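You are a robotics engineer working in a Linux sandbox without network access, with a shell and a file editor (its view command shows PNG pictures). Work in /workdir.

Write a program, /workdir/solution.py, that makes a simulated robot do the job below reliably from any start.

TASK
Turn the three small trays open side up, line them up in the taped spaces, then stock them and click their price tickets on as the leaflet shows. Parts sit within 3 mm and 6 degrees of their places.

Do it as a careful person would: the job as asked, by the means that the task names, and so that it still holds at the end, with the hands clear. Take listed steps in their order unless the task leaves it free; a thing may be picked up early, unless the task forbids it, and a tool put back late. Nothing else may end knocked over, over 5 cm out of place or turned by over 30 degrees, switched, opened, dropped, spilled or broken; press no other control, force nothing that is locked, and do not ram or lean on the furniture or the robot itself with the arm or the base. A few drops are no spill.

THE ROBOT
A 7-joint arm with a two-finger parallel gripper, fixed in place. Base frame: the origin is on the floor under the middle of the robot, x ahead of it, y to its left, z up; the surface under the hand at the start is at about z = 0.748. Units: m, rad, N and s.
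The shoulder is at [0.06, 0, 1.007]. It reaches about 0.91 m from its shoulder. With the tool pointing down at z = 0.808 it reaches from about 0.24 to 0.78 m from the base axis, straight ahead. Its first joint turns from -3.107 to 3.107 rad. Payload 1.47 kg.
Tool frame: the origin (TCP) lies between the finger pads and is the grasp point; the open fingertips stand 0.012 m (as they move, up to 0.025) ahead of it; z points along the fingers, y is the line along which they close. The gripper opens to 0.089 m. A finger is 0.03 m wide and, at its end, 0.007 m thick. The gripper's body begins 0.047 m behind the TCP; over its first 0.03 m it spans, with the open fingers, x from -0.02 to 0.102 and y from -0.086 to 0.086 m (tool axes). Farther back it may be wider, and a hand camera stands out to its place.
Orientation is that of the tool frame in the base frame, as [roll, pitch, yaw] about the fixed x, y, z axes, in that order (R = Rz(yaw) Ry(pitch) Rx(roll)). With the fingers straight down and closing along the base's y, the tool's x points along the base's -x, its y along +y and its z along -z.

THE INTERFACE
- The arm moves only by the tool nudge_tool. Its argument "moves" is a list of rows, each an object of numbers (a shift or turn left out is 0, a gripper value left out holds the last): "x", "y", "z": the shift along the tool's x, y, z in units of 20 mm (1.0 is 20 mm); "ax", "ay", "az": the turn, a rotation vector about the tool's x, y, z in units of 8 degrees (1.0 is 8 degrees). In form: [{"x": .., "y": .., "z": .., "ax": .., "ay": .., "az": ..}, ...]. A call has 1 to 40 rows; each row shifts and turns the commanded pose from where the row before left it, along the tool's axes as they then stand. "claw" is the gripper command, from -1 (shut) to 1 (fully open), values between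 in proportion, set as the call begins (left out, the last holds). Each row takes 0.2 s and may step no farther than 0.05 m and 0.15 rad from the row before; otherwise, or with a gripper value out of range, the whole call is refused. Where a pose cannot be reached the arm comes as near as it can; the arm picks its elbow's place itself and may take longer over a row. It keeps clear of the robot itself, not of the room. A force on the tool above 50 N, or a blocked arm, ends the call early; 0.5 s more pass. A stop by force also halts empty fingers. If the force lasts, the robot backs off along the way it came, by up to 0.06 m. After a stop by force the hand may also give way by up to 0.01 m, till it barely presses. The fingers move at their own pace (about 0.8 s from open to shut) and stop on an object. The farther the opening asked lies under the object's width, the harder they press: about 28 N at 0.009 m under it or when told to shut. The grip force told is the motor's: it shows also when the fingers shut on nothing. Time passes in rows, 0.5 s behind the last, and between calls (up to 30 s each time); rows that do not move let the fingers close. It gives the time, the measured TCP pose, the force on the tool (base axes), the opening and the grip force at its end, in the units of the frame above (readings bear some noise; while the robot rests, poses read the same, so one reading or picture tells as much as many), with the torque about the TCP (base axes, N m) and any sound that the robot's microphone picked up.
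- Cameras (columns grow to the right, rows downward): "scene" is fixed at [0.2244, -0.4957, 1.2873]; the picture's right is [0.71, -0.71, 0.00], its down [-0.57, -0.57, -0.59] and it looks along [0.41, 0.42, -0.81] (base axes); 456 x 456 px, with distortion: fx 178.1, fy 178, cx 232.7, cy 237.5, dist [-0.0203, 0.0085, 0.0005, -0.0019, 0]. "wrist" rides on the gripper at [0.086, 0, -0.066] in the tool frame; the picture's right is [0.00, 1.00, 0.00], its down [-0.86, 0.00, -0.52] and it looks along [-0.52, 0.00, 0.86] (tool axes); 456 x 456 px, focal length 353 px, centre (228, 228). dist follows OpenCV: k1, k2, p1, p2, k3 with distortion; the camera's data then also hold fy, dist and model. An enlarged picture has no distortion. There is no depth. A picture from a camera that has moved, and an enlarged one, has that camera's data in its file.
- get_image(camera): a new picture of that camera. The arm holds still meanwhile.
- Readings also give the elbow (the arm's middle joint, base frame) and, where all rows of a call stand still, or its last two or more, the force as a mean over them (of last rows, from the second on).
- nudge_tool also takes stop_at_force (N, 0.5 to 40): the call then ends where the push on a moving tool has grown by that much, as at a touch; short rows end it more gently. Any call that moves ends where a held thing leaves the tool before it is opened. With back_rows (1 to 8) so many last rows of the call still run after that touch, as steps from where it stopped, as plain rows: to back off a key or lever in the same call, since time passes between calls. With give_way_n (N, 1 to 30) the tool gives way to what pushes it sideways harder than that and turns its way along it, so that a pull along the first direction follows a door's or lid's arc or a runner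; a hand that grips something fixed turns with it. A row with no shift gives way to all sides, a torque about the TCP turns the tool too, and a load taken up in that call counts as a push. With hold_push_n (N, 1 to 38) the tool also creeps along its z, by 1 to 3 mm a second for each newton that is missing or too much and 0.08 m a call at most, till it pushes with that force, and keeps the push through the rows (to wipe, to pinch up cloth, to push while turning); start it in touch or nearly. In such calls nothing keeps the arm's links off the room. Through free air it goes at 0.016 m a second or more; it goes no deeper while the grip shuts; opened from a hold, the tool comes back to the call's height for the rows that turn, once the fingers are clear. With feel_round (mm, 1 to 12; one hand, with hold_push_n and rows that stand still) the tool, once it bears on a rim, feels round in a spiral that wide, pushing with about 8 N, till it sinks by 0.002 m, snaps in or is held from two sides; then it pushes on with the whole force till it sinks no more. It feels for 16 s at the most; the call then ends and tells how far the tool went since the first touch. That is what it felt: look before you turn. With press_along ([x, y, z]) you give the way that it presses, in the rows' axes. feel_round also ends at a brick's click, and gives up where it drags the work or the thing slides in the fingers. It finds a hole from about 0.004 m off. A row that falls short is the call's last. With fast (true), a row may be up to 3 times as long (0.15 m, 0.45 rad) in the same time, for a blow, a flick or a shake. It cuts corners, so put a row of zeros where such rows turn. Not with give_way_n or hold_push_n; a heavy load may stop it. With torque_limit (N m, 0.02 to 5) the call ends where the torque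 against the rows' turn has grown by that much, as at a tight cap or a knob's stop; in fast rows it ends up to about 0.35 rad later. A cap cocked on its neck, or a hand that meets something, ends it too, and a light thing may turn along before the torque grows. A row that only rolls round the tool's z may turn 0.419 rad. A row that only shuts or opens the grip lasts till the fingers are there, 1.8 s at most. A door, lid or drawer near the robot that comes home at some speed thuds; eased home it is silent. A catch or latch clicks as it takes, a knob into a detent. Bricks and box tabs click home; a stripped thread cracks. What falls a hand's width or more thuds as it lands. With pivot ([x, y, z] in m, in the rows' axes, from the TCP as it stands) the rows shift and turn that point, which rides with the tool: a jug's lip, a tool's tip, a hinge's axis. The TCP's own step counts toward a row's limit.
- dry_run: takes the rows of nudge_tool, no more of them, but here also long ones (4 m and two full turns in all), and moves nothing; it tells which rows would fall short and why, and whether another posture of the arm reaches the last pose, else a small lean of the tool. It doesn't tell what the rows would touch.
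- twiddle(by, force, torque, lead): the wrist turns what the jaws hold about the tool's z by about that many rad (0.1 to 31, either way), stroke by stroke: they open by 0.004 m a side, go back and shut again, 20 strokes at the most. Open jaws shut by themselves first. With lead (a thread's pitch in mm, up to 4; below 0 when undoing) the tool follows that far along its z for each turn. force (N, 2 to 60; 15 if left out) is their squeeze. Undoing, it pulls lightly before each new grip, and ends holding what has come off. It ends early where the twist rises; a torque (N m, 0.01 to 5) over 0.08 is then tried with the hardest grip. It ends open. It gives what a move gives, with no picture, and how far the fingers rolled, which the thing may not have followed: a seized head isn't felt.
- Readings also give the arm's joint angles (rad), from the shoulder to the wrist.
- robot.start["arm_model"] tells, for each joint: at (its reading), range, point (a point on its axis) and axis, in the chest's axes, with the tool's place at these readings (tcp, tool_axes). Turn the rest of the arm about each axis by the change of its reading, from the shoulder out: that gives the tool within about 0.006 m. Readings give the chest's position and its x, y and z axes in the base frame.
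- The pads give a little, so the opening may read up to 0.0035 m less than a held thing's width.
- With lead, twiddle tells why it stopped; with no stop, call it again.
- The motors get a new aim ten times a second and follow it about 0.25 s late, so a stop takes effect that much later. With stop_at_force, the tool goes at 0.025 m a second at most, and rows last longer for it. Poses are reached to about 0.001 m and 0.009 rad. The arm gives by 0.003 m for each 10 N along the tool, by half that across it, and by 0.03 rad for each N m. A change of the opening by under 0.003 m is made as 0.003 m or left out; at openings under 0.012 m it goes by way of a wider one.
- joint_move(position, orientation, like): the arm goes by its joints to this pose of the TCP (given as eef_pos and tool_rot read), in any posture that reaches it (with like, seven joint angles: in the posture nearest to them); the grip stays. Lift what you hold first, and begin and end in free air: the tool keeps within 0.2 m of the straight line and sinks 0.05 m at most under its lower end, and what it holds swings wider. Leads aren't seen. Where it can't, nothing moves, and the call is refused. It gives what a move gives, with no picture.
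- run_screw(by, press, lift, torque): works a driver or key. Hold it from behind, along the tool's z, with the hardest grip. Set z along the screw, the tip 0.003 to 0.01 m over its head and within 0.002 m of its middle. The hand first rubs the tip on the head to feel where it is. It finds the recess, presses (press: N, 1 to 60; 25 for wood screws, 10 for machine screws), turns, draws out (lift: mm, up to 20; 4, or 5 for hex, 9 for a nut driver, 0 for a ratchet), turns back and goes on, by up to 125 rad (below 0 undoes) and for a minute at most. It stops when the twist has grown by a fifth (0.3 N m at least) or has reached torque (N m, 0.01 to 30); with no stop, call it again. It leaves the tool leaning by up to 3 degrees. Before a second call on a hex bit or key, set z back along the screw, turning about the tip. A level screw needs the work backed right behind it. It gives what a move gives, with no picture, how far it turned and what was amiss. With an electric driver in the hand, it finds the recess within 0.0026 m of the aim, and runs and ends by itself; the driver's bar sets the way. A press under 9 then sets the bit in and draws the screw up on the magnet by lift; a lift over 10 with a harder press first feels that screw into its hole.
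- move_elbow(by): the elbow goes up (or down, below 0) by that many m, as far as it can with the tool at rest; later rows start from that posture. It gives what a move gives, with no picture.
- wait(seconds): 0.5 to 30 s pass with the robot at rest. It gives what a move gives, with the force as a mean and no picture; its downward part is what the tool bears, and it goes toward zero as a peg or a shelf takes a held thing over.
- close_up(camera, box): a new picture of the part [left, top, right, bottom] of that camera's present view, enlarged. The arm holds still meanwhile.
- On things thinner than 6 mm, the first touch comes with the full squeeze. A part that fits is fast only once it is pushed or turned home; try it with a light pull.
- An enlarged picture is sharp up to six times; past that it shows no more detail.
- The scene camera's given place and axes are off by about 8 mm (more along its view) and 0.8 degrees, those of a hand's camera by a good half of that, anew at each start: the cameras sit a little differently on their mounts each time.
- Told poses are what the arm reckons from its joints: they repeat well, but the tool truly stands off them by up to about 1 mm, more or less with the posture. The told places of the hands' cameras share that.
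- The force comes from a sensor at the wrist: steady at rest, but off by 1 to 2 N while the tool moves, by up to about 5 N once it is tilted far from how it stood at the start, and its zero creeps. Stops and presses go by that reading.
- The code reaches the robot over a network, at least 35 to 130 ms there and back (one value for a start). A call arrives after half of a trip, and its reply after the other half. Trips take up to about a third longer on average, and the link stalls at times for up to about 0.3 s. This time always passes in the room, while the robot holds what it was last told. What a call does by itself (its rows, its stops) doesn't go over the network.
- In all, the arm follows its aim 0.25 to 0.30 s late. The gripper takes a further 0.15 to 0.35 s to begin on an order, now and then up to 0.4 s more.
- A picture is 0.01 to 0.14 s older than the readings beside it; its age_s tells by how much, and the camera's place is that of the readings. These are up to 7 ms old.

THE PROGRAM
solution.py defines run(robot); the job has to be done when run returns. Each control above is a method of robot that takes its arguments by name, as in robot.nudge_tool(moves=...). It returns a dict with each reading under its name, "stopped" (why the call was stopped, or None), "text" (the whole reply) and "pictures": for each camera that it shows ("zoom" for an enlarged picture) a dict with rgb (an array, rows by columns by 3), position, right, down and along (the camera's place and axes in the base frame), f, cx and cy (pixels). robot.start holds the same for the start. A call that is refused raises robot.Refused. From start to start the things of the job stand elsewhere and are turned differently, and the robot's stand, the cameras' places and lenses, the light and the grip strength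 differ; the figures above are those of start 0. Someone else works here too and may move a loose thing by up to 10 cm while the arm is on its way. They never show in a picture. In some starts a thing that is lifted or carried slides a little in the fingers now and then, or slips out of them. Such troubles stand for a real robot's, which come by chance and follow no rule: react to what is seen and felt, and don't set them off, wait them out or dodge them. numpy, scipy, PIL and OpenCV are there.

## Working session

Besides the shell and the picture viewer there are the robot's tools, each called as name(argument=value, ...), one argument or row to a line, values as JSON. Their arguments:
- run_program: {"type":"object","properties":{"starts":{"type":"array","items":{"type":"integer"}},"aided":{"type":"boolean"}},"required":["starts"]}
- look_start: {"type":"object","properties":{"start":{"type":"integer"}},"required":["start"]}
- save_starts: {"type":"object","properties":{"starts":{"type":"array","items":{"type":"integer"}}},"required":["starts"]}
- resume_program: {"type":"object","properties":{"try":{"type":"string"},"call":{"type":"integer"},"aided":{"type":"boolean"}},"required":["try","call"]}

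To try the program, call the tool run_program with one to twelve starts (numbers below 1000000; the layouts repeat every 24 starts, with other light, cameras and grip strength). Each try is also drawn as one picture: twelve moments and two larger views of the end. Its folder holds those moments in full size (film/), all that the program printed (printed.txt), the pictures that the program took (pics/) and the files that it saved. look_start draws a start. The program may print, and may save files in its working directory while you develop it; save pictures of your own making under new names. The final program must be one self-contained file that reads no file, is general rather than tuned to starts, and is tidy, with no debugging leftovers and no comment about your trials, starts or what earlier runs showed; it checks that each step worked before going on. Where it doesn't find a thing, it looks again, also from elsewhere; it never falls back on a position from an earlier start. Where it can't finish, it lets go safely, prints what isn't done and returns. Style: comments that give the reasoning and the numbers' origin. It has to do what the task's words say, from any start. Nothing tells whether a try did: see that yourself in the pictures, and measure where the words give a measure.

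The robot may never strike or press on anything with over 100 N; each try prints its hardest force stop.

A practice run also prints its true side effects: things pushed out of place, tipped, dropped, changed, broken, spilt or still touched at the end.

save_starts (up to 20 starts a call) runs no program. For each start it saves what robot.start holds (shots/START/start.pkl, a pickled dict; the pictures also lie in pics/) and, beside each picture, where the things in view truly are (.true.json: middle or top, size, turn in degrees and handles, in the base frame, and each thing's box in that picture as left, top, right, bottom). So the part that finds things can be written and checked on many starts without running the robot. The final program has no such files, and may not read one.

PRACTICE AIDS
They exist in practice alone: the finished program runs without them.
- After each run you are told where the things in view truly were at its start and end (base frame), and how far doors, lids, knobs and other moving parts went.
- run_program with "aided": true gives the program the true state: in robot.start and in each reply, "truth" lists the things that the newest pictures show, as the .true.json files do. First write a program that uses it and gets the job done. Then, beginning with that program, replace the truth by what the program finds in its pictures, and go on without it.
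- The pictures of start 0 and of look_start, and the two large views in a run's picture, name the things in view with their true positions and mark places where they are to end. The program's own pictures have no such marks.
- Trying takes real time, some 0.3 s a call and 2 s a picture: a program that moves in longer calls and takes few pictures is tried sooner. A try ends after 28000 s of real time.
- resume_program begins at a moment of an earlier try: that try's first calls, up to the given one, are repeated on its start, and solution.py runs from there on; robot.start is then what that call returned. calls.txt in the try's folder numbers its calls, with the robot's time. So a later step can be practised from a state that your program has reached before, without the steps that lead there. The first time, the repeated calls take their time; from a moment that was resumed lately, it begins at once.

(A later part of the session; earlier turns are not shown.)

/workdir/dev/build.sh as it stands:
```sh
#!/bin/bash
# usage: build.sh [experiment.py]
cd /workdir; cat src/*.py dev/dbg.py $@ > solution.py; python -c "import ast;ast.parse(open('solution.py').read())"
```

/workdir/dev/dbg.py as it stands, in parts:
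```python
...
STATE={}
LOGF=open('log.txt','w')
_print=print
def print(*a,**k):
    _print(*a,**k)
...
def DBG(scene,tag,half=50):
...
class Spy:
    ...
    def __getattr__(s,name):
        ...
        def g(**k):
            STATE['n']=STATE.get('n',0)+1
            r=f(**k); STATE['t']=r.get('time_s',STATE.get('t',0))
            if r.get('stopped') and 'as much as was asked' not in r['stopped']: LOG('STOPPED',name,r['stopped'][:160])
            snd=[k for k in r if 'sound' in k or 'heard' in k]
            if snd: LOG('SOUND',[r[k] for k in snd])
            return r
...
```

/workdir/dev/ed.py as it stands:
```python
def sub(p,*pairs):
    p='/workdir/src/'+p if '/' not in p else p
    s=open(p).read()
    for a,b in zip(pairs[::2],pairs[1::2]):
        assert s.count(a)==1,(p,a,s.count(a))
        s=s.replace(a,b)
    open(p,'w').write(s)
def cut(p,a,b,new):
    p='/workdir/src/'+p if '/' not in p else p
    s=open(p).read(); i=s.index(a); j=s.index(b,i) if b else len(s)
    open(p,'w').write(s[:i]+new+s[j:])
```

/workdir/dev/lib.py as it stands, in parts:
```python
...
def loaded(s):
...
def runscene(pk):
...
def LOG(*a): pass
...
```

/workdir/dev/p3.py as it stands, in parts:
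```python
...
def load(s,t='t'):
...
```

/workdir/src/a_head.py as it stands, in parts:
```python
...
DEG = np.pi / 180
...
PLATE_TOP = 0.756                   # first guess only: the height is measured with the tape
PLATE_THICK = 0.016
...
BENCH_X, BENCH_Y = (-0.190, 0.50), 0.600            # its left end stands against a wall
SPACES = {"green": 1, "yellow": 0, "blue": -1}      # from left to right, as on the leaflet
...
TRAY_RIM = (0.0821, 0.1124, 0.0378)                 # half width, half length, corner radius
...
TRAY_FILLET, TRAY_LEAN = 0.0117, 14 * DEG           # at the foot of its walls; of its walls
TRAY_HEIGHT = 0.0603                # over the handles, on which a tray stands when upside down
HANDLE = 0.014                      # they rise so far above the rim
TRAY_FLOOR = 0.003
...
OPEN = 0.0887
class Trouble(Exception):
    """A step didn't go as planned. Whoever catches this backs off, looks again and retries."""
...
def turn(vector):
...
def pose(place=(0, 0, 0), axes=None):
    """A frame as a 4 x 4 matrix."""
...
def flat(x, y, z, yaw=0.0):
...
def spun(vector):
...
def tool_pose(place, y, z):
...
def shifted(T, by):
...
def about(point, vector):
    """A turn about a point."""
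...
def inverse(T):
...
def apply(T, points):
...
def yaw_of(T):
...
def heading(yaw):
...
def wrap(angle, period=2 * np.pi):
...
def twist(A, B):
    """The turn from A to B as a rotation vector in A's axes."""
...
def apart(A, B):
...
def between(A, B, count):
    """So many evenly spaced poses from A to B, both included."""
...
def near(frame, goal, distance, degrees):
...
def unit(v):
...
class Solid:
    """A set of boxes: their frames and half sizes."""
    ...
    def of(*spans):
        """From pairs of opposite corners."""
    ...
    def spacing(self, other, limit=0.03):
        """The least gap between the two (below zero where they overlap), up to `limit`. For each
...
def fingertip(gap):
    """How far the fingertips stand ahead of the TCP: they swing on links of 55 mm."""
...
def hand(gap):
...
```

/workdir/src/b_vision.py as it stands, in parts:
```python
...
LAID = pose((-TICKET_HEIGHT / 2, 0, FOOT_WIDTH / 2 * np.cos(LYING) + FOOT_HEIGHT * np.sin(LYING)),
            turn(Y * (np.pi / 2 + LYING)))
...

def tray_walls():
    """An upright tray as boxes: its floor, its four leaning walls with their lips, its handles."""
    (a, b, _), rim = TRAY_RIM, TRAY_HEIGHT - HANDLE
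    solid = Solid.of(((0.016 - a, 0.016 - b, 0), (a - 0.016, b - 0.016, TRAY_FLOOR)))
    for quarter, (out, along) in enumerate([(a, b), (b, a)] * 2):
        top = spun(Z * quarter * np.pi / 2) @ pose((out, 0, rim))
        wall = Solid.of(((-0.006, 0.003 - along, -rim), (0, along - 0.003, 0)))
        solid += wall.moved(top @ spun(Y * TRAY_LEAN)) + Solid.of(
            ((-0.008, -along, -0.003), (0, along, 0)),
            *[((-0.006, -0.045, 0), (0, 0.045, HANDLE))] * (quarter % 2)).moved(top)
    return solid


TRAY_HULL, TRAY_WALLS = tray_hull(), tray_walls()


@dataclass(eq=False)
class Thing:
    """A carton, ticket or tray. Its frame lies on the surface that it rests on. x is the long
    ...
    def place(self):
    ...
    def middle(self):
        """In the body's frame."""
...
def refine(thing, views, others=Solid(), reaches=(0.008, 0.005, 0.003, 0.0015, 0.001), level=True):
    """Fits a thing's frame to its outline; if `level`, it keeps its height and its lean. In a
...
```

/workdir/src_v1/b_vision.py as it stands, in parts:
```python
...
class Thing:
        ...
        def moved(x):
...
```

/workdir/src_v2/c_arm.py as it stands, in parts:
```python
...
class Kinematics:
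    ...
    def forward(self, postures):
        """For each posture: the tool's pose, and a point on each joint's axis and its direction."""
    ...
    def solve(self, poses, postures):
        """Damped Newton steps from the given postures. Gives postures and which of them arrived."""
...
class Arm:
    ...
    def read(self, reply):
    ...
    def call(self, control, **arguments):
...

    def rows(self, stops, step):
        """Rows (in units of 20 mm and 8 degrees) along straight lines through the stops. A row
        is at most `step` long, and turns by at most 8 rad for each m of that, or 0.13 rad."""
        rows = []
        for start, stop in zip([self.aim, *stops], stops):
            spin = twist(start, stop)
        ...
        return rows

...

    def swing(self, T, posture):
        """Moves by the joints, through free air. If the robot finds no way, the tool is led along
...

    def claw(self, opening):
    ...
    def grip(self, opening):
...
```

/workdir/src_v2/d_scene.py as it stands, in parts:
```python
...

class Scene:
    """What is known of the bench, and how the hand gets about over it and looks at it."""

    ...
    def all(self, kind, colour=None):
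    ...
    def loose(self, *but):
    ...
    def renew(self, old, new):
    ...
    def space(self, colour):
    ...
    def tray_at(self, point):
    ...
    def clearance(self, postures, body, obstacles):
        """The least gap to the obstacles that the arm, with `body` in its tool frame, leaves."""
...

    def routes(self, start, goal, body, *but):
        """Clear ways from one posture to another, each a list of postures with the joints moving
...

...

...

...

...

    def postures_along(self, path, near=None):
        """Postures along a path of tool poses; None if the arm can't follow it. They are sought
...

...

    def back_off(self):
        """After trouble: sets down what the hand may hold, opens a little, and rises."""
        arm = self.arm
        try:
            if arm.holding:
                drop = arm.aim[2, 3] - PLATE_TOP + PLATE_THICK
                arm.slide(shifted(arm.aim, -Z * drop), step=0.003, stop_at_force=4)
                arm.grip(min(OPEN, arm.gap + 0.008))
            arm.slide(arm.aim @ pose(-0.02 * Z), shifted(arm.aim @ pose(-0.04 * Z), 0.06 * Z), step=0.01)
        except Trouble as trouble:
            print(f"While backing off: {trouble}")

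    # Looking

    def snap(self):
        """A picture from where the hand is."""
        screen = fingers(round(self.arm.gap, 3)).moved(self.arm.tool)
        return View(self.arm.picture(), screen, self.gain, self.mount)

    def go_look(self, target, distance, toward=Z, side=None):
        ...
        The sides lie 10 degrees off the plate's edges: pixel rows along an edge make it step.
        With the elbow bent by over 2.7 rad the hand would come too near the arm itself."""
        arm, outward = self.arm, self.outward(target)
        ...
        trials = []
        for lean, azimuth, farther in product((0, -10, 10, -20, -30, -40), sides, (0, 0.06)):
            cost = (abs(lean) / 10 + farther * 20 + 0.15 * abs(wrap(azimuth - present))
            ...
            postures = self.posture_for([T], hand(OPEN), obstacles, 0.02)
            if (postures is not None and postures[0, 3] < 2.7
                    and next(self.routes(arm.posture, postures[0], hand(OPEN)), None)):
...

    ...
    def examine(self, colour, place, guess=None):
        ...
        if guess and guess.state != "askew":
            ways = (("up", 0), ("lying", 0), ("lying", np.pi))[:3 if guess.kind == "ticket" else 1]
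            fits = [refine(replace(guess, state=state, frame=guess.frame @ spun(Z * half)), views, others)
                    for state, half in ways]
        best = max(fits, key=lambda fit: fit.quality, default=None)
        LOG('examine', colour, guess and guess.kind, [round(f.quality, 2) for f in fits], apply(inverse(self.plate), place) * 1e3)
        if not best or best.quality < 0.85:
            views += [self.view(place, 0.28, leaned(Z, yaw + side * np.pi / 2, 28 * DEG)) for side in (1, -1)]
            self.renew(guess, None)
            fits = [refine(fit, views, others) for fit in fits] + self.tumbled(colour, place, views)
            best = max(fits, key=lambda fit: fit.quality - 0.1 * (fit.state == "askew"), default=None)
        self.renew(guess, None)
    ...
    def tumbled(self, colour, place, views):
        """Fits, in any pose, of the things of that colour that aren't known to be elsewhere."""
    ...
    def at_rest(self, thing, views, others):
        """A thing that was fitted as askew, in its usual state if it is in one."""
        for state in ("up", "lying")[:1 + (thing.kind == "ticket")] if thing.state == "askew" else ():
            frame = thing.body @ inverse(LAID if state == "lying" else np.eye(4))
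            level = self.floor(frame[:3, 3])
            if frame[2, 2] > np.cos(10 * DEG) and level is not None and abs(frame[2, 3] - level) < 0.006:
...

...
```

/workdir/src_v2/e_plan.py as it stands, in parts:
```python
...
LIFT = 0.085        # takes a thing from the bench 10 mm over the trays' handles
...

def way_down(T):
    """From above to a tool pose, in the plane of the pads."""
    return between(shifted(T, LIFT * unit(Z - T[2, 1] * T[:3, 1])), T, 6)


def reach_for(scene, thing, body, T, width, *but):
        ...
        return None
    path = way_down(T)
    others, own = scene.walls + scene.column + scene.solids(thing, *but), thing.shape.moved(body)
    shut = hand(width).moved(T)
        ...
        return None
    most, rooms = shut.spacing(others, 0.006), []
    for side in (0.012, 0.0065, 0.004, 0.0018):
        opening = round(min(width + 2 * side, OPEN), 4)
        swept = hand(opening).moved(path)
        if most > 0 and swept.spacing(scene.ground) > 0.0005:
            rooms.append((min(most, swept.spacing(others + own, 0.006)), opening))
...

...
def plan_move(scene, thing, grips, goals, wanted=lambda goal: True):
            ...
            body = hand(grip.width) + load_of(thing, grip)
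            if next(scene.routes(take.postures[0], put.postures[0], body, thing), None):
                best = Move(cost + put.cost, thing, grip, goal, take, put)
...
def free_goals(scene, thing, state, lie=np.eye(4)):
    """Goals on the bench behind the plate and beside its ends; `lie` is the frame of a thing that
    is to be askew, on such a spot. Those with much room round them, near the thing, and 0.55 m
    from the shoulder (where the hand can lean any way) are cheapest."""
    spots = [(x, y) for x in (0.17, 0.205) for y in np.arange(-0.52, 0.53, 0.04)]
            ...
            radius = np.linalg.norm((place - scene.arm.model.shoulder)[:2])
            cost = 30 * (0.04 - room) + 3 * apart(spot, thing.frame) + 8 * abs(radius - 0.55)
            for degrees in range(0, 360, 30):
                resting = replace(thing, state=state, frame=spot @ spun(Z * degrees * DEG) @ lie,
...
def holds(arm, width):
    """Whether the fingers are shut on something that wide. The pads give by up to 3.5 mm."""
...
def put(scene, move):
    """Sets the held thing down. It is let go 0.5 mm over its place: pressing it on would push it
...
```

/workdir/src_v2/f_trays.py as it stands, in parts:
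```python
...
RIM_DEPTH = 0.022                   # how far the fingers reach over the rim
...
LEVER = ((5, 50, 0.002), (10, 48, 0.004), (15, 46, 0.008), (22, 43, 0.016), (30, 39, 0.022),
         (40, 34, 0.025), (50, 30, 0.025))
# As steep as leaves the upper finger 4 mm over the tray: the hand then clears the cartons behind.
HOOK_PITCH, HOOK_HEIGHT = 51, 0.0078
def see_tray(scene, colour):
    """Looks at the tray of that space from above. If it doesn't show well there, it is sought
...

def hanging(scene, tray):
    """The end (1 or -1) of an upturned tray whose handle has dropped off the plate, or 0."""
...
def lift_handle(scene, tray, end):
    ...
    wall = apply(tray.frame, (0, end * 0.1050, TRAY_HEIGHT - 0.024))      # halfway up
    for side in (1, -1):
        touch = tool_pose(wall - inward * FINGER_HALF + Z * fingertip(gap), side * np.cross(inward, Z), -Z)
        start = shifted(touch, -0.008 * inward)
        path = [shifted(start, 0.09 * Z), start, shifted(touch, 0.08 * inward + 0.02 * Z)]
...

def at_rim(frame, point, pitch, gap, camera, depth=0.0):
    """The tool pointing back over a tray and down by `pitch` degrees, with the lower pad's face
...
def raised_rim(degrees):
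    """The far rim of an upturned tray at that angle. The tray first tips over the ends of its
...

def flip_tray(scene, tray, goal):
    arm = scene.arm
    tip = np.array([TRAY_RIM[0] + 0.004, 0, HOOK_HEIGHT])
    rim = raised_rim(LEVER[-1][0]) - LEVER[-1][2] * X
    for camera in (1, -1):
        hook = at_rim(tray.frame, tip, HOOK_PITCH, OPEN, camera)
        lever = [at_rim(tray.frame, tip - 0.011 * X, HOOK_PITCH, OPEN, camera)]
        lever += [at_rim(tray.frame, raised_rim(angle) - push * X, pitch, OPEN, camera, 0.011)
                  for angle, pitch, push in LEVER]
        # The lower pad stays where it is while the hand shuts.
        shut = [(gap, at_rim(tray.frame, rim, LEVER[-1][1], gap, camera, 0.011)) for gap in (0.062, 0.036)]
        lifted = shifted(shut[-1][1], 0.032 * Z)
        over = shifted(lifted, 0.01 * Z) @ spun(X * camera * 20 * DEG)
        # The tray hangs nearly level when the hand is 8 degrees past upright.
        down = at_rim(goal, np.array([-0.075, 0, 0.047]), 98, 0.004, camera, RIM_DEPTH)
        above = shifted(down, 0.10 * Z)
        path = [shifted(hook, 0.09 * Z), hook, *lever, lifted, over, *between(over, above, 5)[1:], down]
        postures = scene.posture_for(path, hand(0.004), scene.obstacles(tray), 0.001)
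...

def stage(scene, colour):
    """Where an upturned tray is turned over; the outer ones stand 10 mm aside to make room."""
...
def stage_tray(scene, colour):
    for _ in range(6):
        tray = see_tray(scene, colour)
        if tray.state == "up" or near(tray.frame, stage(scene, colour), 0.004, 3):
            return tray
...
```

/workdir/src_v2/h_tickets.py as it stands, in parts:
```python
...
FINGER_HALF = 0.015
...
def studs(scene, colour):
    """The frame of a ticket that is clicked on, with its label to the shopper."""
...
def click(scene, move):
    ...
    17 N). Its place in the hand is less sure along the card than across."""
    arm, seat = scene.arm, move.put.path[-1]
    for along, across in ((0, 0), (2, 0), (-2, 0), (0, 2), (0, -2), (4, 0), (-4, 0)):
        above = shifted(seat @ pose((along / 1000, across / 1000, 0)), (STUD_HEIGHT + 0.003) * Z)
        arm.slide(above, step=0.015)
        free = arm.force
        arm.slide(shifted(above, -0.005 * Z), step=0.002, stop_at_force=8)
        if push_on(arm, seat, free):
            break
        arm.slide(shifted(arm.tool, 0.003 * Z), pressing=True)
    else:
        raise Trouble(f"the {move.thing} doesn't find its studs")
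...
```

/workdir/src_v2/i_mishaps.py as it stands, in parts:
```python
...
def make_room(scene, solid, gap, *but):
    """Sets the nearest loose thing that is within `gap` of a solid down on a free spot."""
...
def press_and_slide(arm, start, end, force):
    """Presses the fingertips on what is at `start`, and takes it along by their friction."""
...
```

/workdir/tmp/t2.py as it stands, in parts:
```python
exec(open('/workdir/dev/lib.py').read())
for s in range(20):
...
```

```bash
cd /workdir; cat > tmp/e.py <<'E'
exec(open('dev/ed.py').read())
cut('b_vision.py','def tray_walls():','TRAY_HULL, TRAY_WALLS','''def tray_walls():
    """An upright tray as boxes: its floor, its handles, and eight leaning walls (four of them for
    the corners) that are as thick as the rim."""
    (a, b, r), rim = TRAY_RIM, TRAY_HEIGHT - HANDLE
    solid = Solid.of(((-0.055, -0.085, 0), (0.055, 0.085, TRAY_FLOOR)),
                     *[((-0.045, end * (b - 0.005), rim), (0.045, end * b, TRAY_HEIGHT))
                       for end in (-1, 1)])
    for angle in np.arange(8) * np.pi / 4:
        x, y, _ = np.sign(heading(angle).round(3))
        half = r * np.tan(np.pi / 8) + (a - r) * (x == 0) + (b - r) * (y == 0)
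        top = flat(x * (a - r), y * (b - r), rim, angle) @ pose(r * X, turn(Y * TRAY_LEAN))
        solid += Solid.of(((-0.006, -half, -rim), (0, half, 0))).moved(top)
    return solid


''')
# ---- arm
cut('c_arm.py','    def rows(self, stops, step):','    def swing(','''    def rows(self, stops, step, angle):
        """Rows (in units of 20 mm and 8 degrees) along straight lines through the stops, each at
        most `step` long and turning by at most `angle`."""
        rows = []
        for start, stop in zip([self.aim, *stops], stops):
            spin = twist(start, stop)
            count = 1 + int(max(apart(start, stop) / step, np.linalg.norm(spin) / angle))
            for T in between(start, stop, count + 1)[:-1]:
                shift = (stop - start)[:3, 3] @ T[:3, :3] / 0.02
                values = np.r_[shift, spin / (8 * DEG)] / count
                rows.append(dict(zip(("x", "y", "z", "ax", "ay", "az"), values.tolist())))
        return rows

    def can_slide(self, stops):
        """Whether the robot can lead the tool through the stops from the posture that it is in."""
        try:
            return "every row is in reach" in self.robot.dry_run(moves=self.rows(stops, 1, 1))["text"]
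        except self.robot.Refused:
            return False

    def slide(self, *stops, step=0.03, pressing=False, **options):
        """Moves in straight lines, by `step` every 0.2 s. Gives whether a touch that was asked for
        ended the move. While `pressing`, the tool is expected to stay behind its aim."""
        rows, stopped = self.rows(stops, step, min(8 * step, 0.13)), None
        while rows and not stopped:
            stopped = self.call(self.robot.nudge_tool, moves=rows[:40], **options)
            rows = rows[40:]
        self.aim = self.tool if stopped else stops[-1]
        if stopped and "stop_at_force" in options:
            return True
        if stopped or (not pressing and apart(self.tool, self.aim) > 0.008):
            raise Trouble(stopped or "the tool hasn't got where it was sent")
        return False

''')
# ---- scene
cut('d_scene.py','    def routes(self','    def postures_along','''    def routes(self, start, goal, body, *but, straight=False):
        """Clear ways from one posture to another, each a list of postures with the joints moving
        evenly in between. Where the direct way isn't clear, the arm is first drawn in and up. The
        `straight` ways keep the TCP over the line between the ends, and so over the bench."""
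        model, obstacles = self.arm.model, self.obstacles(*but)
        margin = min(0.012, self.clearance([start, goal], body, obstacles) - 0.001)

        def clear(stops):
            return all(self.clearance(np.linspace(a, b, 3 + int(np.abs(b - a).max() / 0.04)),
                                      body, obstacles) > margin for a, b in zip([start] + stops, stops))

        def drawn_in(q, part):
            return q + part * np.array([0, -0.55 - q[1], -q[2], 1.9 - q[3], 0, 0, 0])

        for rise in (0, 0.03, 0.07, 0.12) if straight else ():
            even = np.linspace(start, goal, 3 + int(np.abs(goal - start).max() / 0.35))
            poses = model.forward(even)[0]
            poses[:, :3, 3] = np.linspace(poses[0, :3, 3], poses[-1, :3, 3], len(even)) + rise * Z
            postures, arrived = model.solve(poses[1:-1], even[1:-1])
            if arrived.all() and all(map(model.in_reach, poses[1:-1])) and clear([*postures, goal]):
                yield [*postures, goal]
        for first, last in sorted(product((0, 0.12, 0.3, 0.6, 1), repeat=2), key=sum):
            stops = [drawn_in(q, part) for q, part in ((start, first), (goal, last)) if part] + [goal]
            if clear(stops):
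                yield stops

    def travel(self, T, posture, load=None):
        """Takes the tool, and a load in its frame, to a pose. No joint turns by more than 1.2 rad
        in one call, so that the robot has no reason to choose another way than the checked one.
        A load goes straight and at 0.15 m/s: should it slip, it isn't flung off the bench."""
        arm = self.arm
        body = hand(max(arm.opening, round(arm.gap, 3))) + (load or Solid())
        stops = next(self.routes(arm.posture, posture, body, straight=bool(load)), None)
        if stops is None:
            raise Trouble("no clear way there")
        postures = [q for a, b in zip([arm.posture] + stops, stops)
                    for q in np.linspace(a, b, 2 + int(np.abs(b - a).max() / (0.6 if load else 1.2)))[1:]]
        poses = [*arm.model.forward(postures)[0][:-1], T]
        if load and arm.can_slide(poses):
            arm.slide(*poses)
            LOG('carried', len(poses), max(P[2, 3] for P in poses) - T[2, 3], arm.posture - posture)
            if np.abs(arm.posture - posture).max() > 0.3:       # the robot has chosen another elbow
                arm.swing(T, posture)
        else:
            if load: LOG('SWUNG')
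            for stop, q in zip(poses, postures):
                arm.swing(stop, q)

''')
cut('d_scene.py','    def back_off(self):','    # Looking','''    def back_off(self):
        """After trouble: sets down what the hand may hold, opens a little, and rises."""
        arm = self.arm
        for _ in range(3):
            try:
                arm.call(arm.robot.wait, seconds=0.5)
                if arm.holding:
                    drop = arm.aim[2, 3] - PLATE_TOP + PLATE_THICK
                    arm.slide(shifted(arm.aim, -Z * drop), step=0.003, stop_at_force=4, pressing=True)
                    arm.grip(min(OPEN, arm.gap + 0.008))
                back = arm.aim @ pose(-0.02 * Z)
                arm.slide(back, shifted(back @ pose(-0.02 * Z), 0.06 * Z), step=0.01, pressing=True)
                return
            except Trouble as trouble:
                print(f"While backing off: {trouble}.")

''')
sub('d_scene.py',"With the elbow bent by over 2.7 rad","With the elbow bent by over 2.55 rad",
 "product((0, -10, 10, -20, -30, -40), sides","product(range(-40, 41, 10), sides",
 "postures[0, 3] < 2.7","postures[0, 3] < 2.55",
 '''                    for state, half in ways]
''','''                    for state, half in ways]
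        elif guess:
            fits = [refine(guess, views, others, level=False)]
''',
 "            fits = [refine(fit, views, others) for fit in fits] + self.tumbled(colour, place, views)\n",
 "            fits = [refine(fit, views, others, level=fit.state != \"askew\") for fit in fits]\n            fits += self.tumbled(colour, place, views)\n",
 '''        for state in ("up", "lying")[:1 + (thing.kind == "ticket")] if thing.state == "askew" else ():
            frame = thing.body @ inverse(LAID if state == "lying" else np.eye(4))
''','''        for state, half in RESTS[thing.kind] if thing.state == "askew" else ():
            frame = thing.body @ spun(Z * half) @ inverse(LAID if state == "lying" else np.eye(4))
''',
 '''            ways = (("up", 0), ("lying", 0), ("lying", np.pi))[:3 if guess.kind == "ticket" else 1]
''','',"for state, half in ways]","for state, half in RESTS[guess.kind]]",
 '''class Scene:''','''# The usual ways to rest, each with the turn about the frame's z that tells it from the others.
RESTS = {"carton": [("up", 0)], "ticket": [("up", 0), ("lying", 0), ("lying", np.pi)]}


class Scene:''')
# ---- plan
sub('e_plan.py','''def way_down(T):
    """From above to a tool pose, in the plane of the pads."""
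    return between(shifted(T, LIFT * unit(Z - T[2, 1] * T[:3, 1])), T, 6)
''','''def way_down(T, load, others):
    """From above to a tool pose, in the plane of the pads; at a slant if the load lies under an
    overhang there. None if it can't get out."""
    for slant in (0, 20 * DEG, -20 * DEG):
        up = turn(T[:3, 1] * slant) @ unit(Z - T[2, 1] * T[:3, 1])
        path = between(shifted(T, LIFT * up), T, 6)
        if load.moved(path).spacing(others, 0) > load.moved(T).spacing(others, 0) - 0.003:
            return path
    return None
''','''    path = way_down(T)
    others, own''','''    others, own''','''    most, rooms = shut.spacing(others, 0.006), []
''','''    path, most, rooms = way_down(T, own.moved(inverse(T)), others), shut.spacing(others, 0.006), []
    if path is None or most <= 0:
        return None
''',"if most > 0 and swept.spacing(scene.ground) > 0.0005:","if swept.spacing(scene.ground) > 0.0005:",
 "put.postures[0], body, thing), None)","put.postures[0], body, thing, straight=True), None)",
 '''is to be askew, on such a spot. Those with much room round them, near the thing, and 0.55 m
    from the shoulder (where the hand can lean any way) are cheapest."""''','''is to be askew, on such a spot. The cheapest have much room round them, and are near the thing,
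    far from the bench's open edges, and 0.55 m from the shoulder, where the hand can lean any way."""''',
 '''            cost = 30 * (0.04 - room) + 3 * apart(spot, thing.frame) + 8 * abs(radius - 0.55)
''','''            cost = (30 * (0.04 - room) + 3 * apart(spot, thing.frame) + 8 * abs(radius - 0.55)
                    + 15 * max(0, 0.15 - x + BENCH_X[0]) + 15 * max(0, 0.15 - y - BENCH_Y))
''')
# ---- tickets
sub('h_tickets.py','''        arm.slide(above, step=0.015)
        free = arm.force
''','''        if arm.slide(above, step=0.005, stop_at_force=6):
            raise Trouble(f"the {move.thing} has slid in the fingers")
        free = arm.force
''','''    arm, seat = scene.arm, move.put.path[-1]
    for along''','''    arm, seat = scene.arm, move.put.path[-1]
    arm.slide(move.put.path[2])
    for along''',"arm.slide(shifted(arm.tool, 0.003 * Z), pressing=True)\n    else","arm.slide(shifted(arm.tool, 0.004 * Z), pressing=True)\n    else")
# ---- trays
sub('f_trays.py','''    for side in (1, -1):
        touch = tool_pose(wall - inward * FINGER_HALF + Z * fingertip(gap), side * np.cross(inward, Z), -Z)
''','''    along = np.cross(inward, Z)
    for lean, side in product((0, 10 * DEG), (1, -1)):      # leaning, the hand reaches farther
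        touch = about(wall, -along * lean) @ tool_pose(
            wall - inward * FINGER_HALF + Z * fingertip(gap), side * along, -Z)
''',
 '''    tip = np.array([TRAY_RIM[0] + 0.004, 0, HOOK_HEIGHT])
    rim = raised_rim(LEVER[-1][0]) - LEVER[-1][2] * X
    for camera in (1, -1):
        hook = at_rim(tray.frame, tip, HOOK_PITCH, OPEN, camera)
        lever = [at_rim(tray.frame, tip - 0.011 * X, HOOK_PITCH, OPEN, camera)]
        lever += [at_rim(tray.frame, raised_rim(angle) - push * X, pitch, OPEN, camera, 0.011)
                  for angle, pitch, push in LEVER]
        # The lower pad stays where it is while the hand shuts.
        shut = [(gap, at_rim(tray.frame, rim, LEVER[-1][1], gap, camera, 0.011)) for gap in (0.062, 0.036)]
        lifted = shifted(shut[-1][1], 0.032 * Z)
''','''    tip = np.array([TRAY_RIM[0] + 0.004, 0, HOOK_HEIGHT])
    rim = raised_rim(LEVER[-1][0]) - LEVER[-1][2] * X
    # Where the rim's middle is too far off, it is taken nearer by, but still opposite the studs.
    for aside, camera in product((0, -0.02 * np.sign(tray.place[1])), (1, -1)):
        frame = tray.frame @ pose(aside * Y)
        hook = at_rim(frame, tip, HOOK_PITCH, OPEN, camera)
        lever = [at_rim(frame, tip - 0.011 * X, HOOK_PITCH, OPEN, camera)]
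        lever += [at_rim(frame, raised_rim(angle) - push * X, pitch, OPEN, camera, 0.011)
                  for angle, pitch, push in LEVER]
        # While the hand shuts, the tray rears up and its rim comes nearer.
        shut = [(gap, at_rim(frame, rim - nearer * X, LEVER[-1][1], gap, camera, 0.011))
                for gap, nearer in ((0.062, 0.010), (0.036, 0.020))]
        lifted = shifted(shut[-1][1], 0.032 * Z - 0.005 * frame[:3, 0])
''',"np.array([-0.075, 0, 0.047]), 98","np.array([-0.075, aside, 0.047]), 98",
 "        path = [shifted(hook, 0.09 * Z), hook, *lever, lifted,","        path = [at_rim(frame, tip + 0.08 * Z, HOOK_PITCH + 8, OPEN, camera), hook, *lever, lifted,",
 '''    for _ in range(6):
        tray = see_tray(scene, colour)
        if tray.state == "up" or near(tray.frame, stage(scene, colour), 0.004, 3):''','''    for degrees in (3, 3, 3, 5, 5, 5):
        tray = see_tray(scene, colour)
        if tray.state == "up" or near(tray.frame, stage(scene, colour), 0.0013 * degrees, degrees):''')
E
python tmp/e.py; cat > tmp/t1.py <<'E'
exec(open('/workdir/dev/lib.py').read())
class Go(Exception): pass
def tr(self,T,p,load=None): raise Go
Scene.travel=tr
def tryit(f,*a):
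    try: f(*a)
    except Go: return 'ok'
    except Trouble as t: return 'NO'
sc=runscene('runs/047_start16/n0064.pkl'); tray=sc.all('tray','green')[0]; print(tryit(lift_handle,sc,tray,1))
for s in range(20):
    sc=loaded(s); out=[]
    sc.things=sc.loose()+[Thing('tray',c,'down',stage(sc,c)) for c in SPACES]
    for c in ("yellow","green","blue"):
        t=sc.all('tray',c)[0]; out.append(tryit(flip_tray,sc,t,sc.space(c))); t=sc.renew(t,replace(t,state='up',frame=sc.space(c)))
        out.append(tryit(shift_tray,sc,t,t.frame))
    for c in ('green','blue'):
        t=sc.all('tray',c)[0]; k=SPACES[c]
        for x in (-0.05,0.05):
            h=replace(t,state='down',frame=sc.space(c)@pose((x,0.11*k,-0.008),turn(-X*k*3.5*DEG))); sc.renew(t,h); out.append(tryit(lift_handle,sc,h,k)); sc.renew(h,t)
    print(s,out)
E
python tmp/t1.py
```

```text
ok
0 ['ok', 'ok', 'ok', 'ok', 'ok', 'ok', 'ok', 'NO', 'ok', 'ok']
1 ['ok', 'ok', 'ok', 'ok', 'ok', 'ok', 'ok', 'ok', 'ok', 'ok']
2 ['ok', 'ok', 'ok', 'ok', 'ok', 'ok', 'ok', 'ok', 'ok', 'ok']
3 ['ok', 'ok', 'ok', 'ok', 'ok', 'ok', 'ok', 'ok', 'ok', 'ok']
4 ['ok', 'ok', 'ok', 'ok', 'ok', 'ok', 'ok', 'ok', 'ok', 'ok']
5 ['ok', 'ok', 'ok', 'ok', 'ok', 'ok', 'ok', 'ok', 'ok', 'NO']
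6 ['ok', 'ok', 'ok', 'ok', 'ok', 'ok', 'ok', 'ok', 'ok', 'ok']
7 ['ok', 'ok', 'ok', 'ok', 'ok', 'ok', 'ok', 'ok', 'ok', 'ok']
8 ['ok', 'ok', 'ok', 'ok', 'ok', 'ok', 'ok', 'ok', 'ok', 'ok']
9 ['ok', 'ok', 'ok', 'ok', 'ok', 'ok', 'ok', 'ok', 'ok', 'ok']
10 ['ok', 'ok', 'ok', 'ok', 'ok', 'ok', 'ok', 'ok', 'ok', 'ok']
11 ['ok', 'ok', 'ok', 'ok', 'ok', 'ok', 'ok', 'ok', 'ok', 'ok']
12 ['ok', 'ok', 'ok', 'ok', 'ok', 'ok', 'ok', 'ok', 'ok', 'ok']
13 ['ok', 'ok', 'ok', 'ok', 'ok', 'ok', 'ok', 'ok', 'ok', 'ok']
14 ['ok', 'ok', 'ok', 'ok', 'ok', 'ok', 'ok', 'ok', 'ok', 'ok']
15 ['ok', 'ok', 'ok', 'ok', 'ok', 'ok', 'ok', 'ok', 'ok', 'ok']
16 ['ok', 'ok', 'ok', 'ok', 'ok', 'ok', 'ok', 'NO', 'ok', 'ok']
17 ['ok', 'ok', 'ok', 'ok', 'ok', 'ok', 'ok', 'ok', 'ok', 'ok']
18 ['ok', 'ok', 'ok', 'ok', 'ok', 'ok', 'ok', 'ok', 'ok', 'ok']
19 ['ok', 'ok', 'ok', 'ok', 'ok', 'ok', 'ok', 'ok', 'ok', 'ok']
```

```bash
cd /workdir; cat > tmp/e.py <<'E'
exec(open('dev/ed.py').read())
cut('f_trays.py','def hanging(','def at_rim(','''def approach(scene, plans, *but):
    """A plan is a path for the tool, and the hand's opening at each of its poses. Takes the hand
    to the start of the first plan that is clear, and gives its path. If loose things are in the
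    way of all, one of them is set aside."""
    blocked = None
    for path, gaps in plans:
        swept = sum((hand(gap).moved(T) for T, gap in zip(path, gaps)), Solid())
        postures = scene.postures_along(path)
        if postures is not None and swept.spacing(scene.obstacles(*but, *scene.loose())) > 0.001:
            if swept.spacing(scene.obstacles(*but)) > 0.001:
                scene.travel(path[0], postures[0])
                scene.arm.grip(gaps[0])
                return path
            blocked = blocked or swept
    if blocked:
        make_room(scene, blocked, 0.002)
    raise Trouble("something was in the hand's way" if blocked else "the tray can't be reached")


def hanging(scene, tray):
    """The end (1 or -1) of an upturned tray whose handle has dropped off the plate, or 0."""
    return next((end for end in (1, -1)
                 if apply(tray.frame, Y * end * TRAY_RIM[1])[2] < scene.plate[2, 3] - 0.006), 0)


def lift_handle(scene, tray, end):
    """Gets a dropped handle back on the plate. The fingertips press the tray's end against the
    plate's, and take it up by their friction; at the top it slides in."""
    arm, gap, plans = scene.arm, 0.040, []
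    inward = -end * unit(tray.frame[:3, 1] * (1, 1, 0))
    along = np.cross(inward, Z)
    wall = apply(tray.frame, (0, end * 0.1050, TRAY_HEIGHT - 0.024))      # halfway up
    for lean, side in product((0, 10 * DEG, 20 * DEG), (1, -1)):      # leaning, it reaches farther
        upright = tool_pose(wall - inward * FINGER_HALF + Z * fingertip(gap), side * along, -Z)
        start = shifted(about(wall, -along * lean) @ upright, -0.008 * inward)
        plans.append(([shifted(start, 0.08 * Z), start, shifted(start, 0.09 * inward + 0.02 * Z)],
                      [gap] * 3))
    _, start, _ = approach(scene, plans, *scene.all("tray"))
    if arm.slide(start, step=0.005, stop_at_force=5):
        raise Trouble("the fingers met something beside the tray")
    caught = arm.slide(shifted(start, 0.09 * inward), step=0.002, stop_at_force=4)
    DBG(scene, 'against')
    if caught:
        # The wall leans by 14 degrees; going up at 20 keeps the pressure on.
        top = shifted(arm.tool, 0.022 * Z + 0.009 * inward)
        arm.slide(shifted(arm.tool, 0.001 * inward), top, step=0.002, pressing=True)
        DBG(scene, 'up')
        arm.slide(shifted(top, 0.03 * inward), step=0.003, stop_at_force=6)
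        DBG(scene, 'in')
    x, y, _ = tray.place + (arm.tool - start)[:3, 3] - 0.008 * inward
    scene.renew(tray, replace(tray, frame=flat(x, y, scene.plate[2, 3], yaw_of(tray.frame))))
    arm.slide(shifted(arm.tool, 0.07 * Z - 0.01 * inward))


def drag_tray(scene, tray, goal):
    """Presses both open fingertips on an upturned tray and slides it. They hold better on the
    plastic than the tray does on the plate, but creep, so the slide is quick and a little long."""
    way, angle = (goal - tray.frame)[:3, 3], wrap(yaw_of(goal) - yaw_of(tray.frame))
    more = 0.06 * angle + np.clip(angle, -1.5 * DEG, 1.5 * DEG)
    beyond, plans = shifted(goal, 0.03 * way) @ spun(Z * more), []
    for side in (1, -1):
        touch = tool_pose(Z * (TRAY_HEIGHT + fingertip(OPEN)), -side * Y, -Z)
        start, end = tray.frame @ touch, beyond @ touch
        plans.append(([shifted(start, 0.07 * Z), start, end, shifted(end, 0.07 * Z)], [OPEN] * 4))
    _, start, end, _ = approach(scene, plans, *scene.all("tray"))
    scene.renew(tray, replace(tray, frame=goal))
    press_and_slide(scene.arm, start, end, 6)


''')
cut('f_trays.py','def flip_tray(','def stage(','''def flip_plan(start, goal, aside, camera):
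    """The hand's way for turning a tray over, taking its rim at `aside` from the middle."""
    start, goal = start @ pose(aside * Y), goal @ pose(aside * Y)
    tip = np.array([TRAY_RIM[0] + 0.004, 0, HOOK_HEIGHT])
    path = [at_rim(start, tip + by, HOOK_PITCH + steeper, OPEN, camera)
            for by, steeper in ((0.08 * Z, 8), (0, 0), (-0.011 * X, 0))]
    for angle, pitch, push in LEVER:
        rim = raised_rim(angle) - push * X
        path.append(at_rim(start, rim, pitch, OPEN, camera, 0.011))
    gaps = [OPEN] * len(path) + [gap for gap, _ in SHUT] + [WALL] * 7
    path += [at_rim(start, rim - nearer * X, pitch, gap, camera, 0.011) for gap, nearer in SHUT]
    lifted = shifted(path[-1], 0.032 * Z - 0.005 * start[:3, 0])
    over = shifted(lifted, 0.01 * Z) @ spun(X * camera * 20 * DEG)
    # The tray hangs nearly level when the hand is 8 degrees past upright.
    down = at_rim(goal, np.array([-0.075, 0, 0.047]), 98, WALL, camera, RIM_DEPTH)
    return path + [lifted, *between(over, shifted(down, 0.10 * Z), 5), down], gaps


def flip_tray(scene, tray, goal):
    """Where the rim's middle is too far off, it is taken nearer by, but still opposite the studs."""
    arm = scene.arm
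    plans = [flip_plan(tray.frame, goal, aside, camera)
             for aside, camera in product((0, -0.02 * np.sign(tray.place[1])), (1, -1))]
    _, hook, under, *lever, half_shut, shut, lifted, over, _, _, _, above, down = approach(scene, plans, tray)
    arm.slide(shifted(hook, 0.012 * Z), step=0.02)
    if arm.slide(hook, step=0.003, stop_at_force=6) and apart(arm.tool, hook) > 0.003:
        raise Trouble("the finger met something beside the tray")
    arm.slide(under, step=0.003)
    arm.slide(*lever, step=0.006)
    DBG(scene, 'levered')
    for (gap, _), T in zip(SHUT, (half_shut, shut)):
        arm.slide(T, step=0.005, claw=arm.claw(gap))
    arm.grip(0)
    arm.slide(lifted, step=0.004)
    DBG(scene, 'lifted')
    if not holds(arm, WALL + 0.001):
        raise Trouble("the tray's wall isn't between the fingers")
    arm.slide(over, above, step=0.012)
    DBG(scene, 'above')
    arm.slide(shifted(down, 0.018 * Z), step=0.015)
    arm.slide(shifted(down, -0.004 * Z), step=0.002, stop_at_force=3)
    DBG(scene, 'down')
    arm.grip(0.016)
    scene.renew(tray, replace(tray, state="up", frame=goal))
    arm.slide(arm.aim @ pose(-0.07 * Z), step=0.015)


def shift_tray(scene, tray, goal):
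    """Pinches a long wall of an upright tray and slides it. An empty one that stands far off is
    lifted, as the studs or the plate's edge may be in its way."""
    arm, opening, plans = scene.arm, 0.018, []
    empty = not any(scene.tray_at(thing.place) is tray for thing in scene.loose())
    lift = 0.035 * Z * (empty and not near(tray.frame, goal, 0.025, 20))
    for y, half, camera in product((0, 0.03, -0.03), (spun(Z * np.pi), np.eye(4)), (1, -1)):
        wall = at_rim(half, np.array([-0.0778, y, 0.047]), 90 + TRAY_LEAN / DEG, WALL, camera, RIM_DEPTH)
        start, end = tray.frame @ wall, goal @ wall
        plans.append(([start @ pose(-0.07 * Z), start, shifted(start, lift), shifted(end, lift), end,
                       end @ pose(-0.07 * Z)], [opening] * 6))
    _, start, *way, end, away = approach(scene, plans, tray)
    arm.slide(start @ pose(-0.032 * Z))
    if arm.slide(start, step=0.004, stop_at_force=4):
        raise Trouble("the fingers met something at the tray's wall")
    arm.grip(0)
    DBG(scene, 'pinched')
    if not arm.holding:
        arm.grip(opening)
        raise Trouble("the fingers missed the tray's wall")
    if arm.slide(*way if lift.any() else (), end, step=0.003, stop_at_force=12):
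        raise Trouble("the tray is caught on something")
    DBG(scene, 'shifted')
    arm.grip(opening)
    scene.renew(tray, replace(tray, frame=goal))
    arm.slide(away, step=0.015)


''')
sub('f_trays.py','''# As steep as leaves''','''# The hand then shuts in steps: its opening, and how much nearer the rim comes as the tray rears up.
SHUT = ((0.062, 0.010), (0.036, 0.020))
WALL = 0.004                        # the opening that is shut on the wall, rim and all
# As steep as leaves''')
sub('dev/dbg.py',"            if r.get('stopped') and","""            if 'eef_pos' in r and name not in ('get_image','close_up','dry_run'): TRACE.write(f"{STATE['n']} t{STATE['t']:.1f} {name[:5]} {np.array(r['eef_pos'])*1e3} F{np.array(r['wrist_force'])} gap {r['finger_gap']*1e3:.1f} {r['finger_force']} q{np.array(r['joint angles'])} {len(k.get('moves',[]))} {(r.get('stopped') or '')[:60]}\\n"); TRACE.flush()
            if name=='dry_run' and 'every row' not in r['text']: LOG('DRY',r['text'][:300])
            if r.get('stopped') and""","_print=print\n","TRACE=open('trace.txt','w')\n_print=print\n")
E
python tmp/e.py; python tmp/t1.py 2>&1 | grep -v "'ok', 'ok', 'ok', 'ok', 'ok', 'ok', 'ok', 'ok', 'ok', 'ok'"
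```

```text
ok
```

```bash
cd /workdir; cat > dev/x24.py <<'E'
# test harness: lets things fall on the way
_travel=Scene.travel
DROPS={'n':0}
def travel(self,T,posture,load=None):
    a=self.arm
    if 'rng' not in DROPS: DROPS['rng']=np.random.default_rng(int(abs(a.robot.start['joint angles'][0])*1e4+abs(a.robot.start['pictures']['wrist']['rgb'].sum())%1000)+SEED)
    rng=DROPS['rng']
    if STATE['t']>3000: raise SystemExit
    if load and self.taken:
        kind=self.taken.kind; goal=apply(inverse(self.plate),T[:3,3])
        if goal[0]<0.09 and abs(goal[1])<0.4 and DROPS.get(kind,0)<3 and rng.random()<(0.35 if kind=='carton' else 0.6):
            stops=next(self.routes(a.posture,posture,hand(round(a.gap,3))+load,straight=True),None)
            if stops is not None:
                qs=np.vstack([np.linspace(p,q,5)[1:] for p,q in zip([a.posture]+stops,stops)]); poses=a.model.forward(qs)[0]
                x=apply(inverse(self.plate),poses[:,:3,3])[:,0]; ok=np.nonzero(x<0.15)[0]
                i=rng.choice(ok); way=list(poses[3:i:4])+[poses[i]]
                if a.can_slide(way):
                    a.slide(*way); DROPS[kind]=DROPS.get(kind,0)+1
                    LOG('INJECT',str(self.taken),apply(inverse(self.plate),a.tool[:3,3])*1e3)
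                    a.grip(min(OPEN,a.gap+0.02)); raise Trouble('injected drop')
    return _travel(self,T,posture,load)
Scene.travel=travel
_run2=run
def run(robot):
    try: _run2(robot)
    except SystemExit: print('time is up')
SEED=0
E
dev/build.sh dev/x24.py
```

```text
(no output)
```

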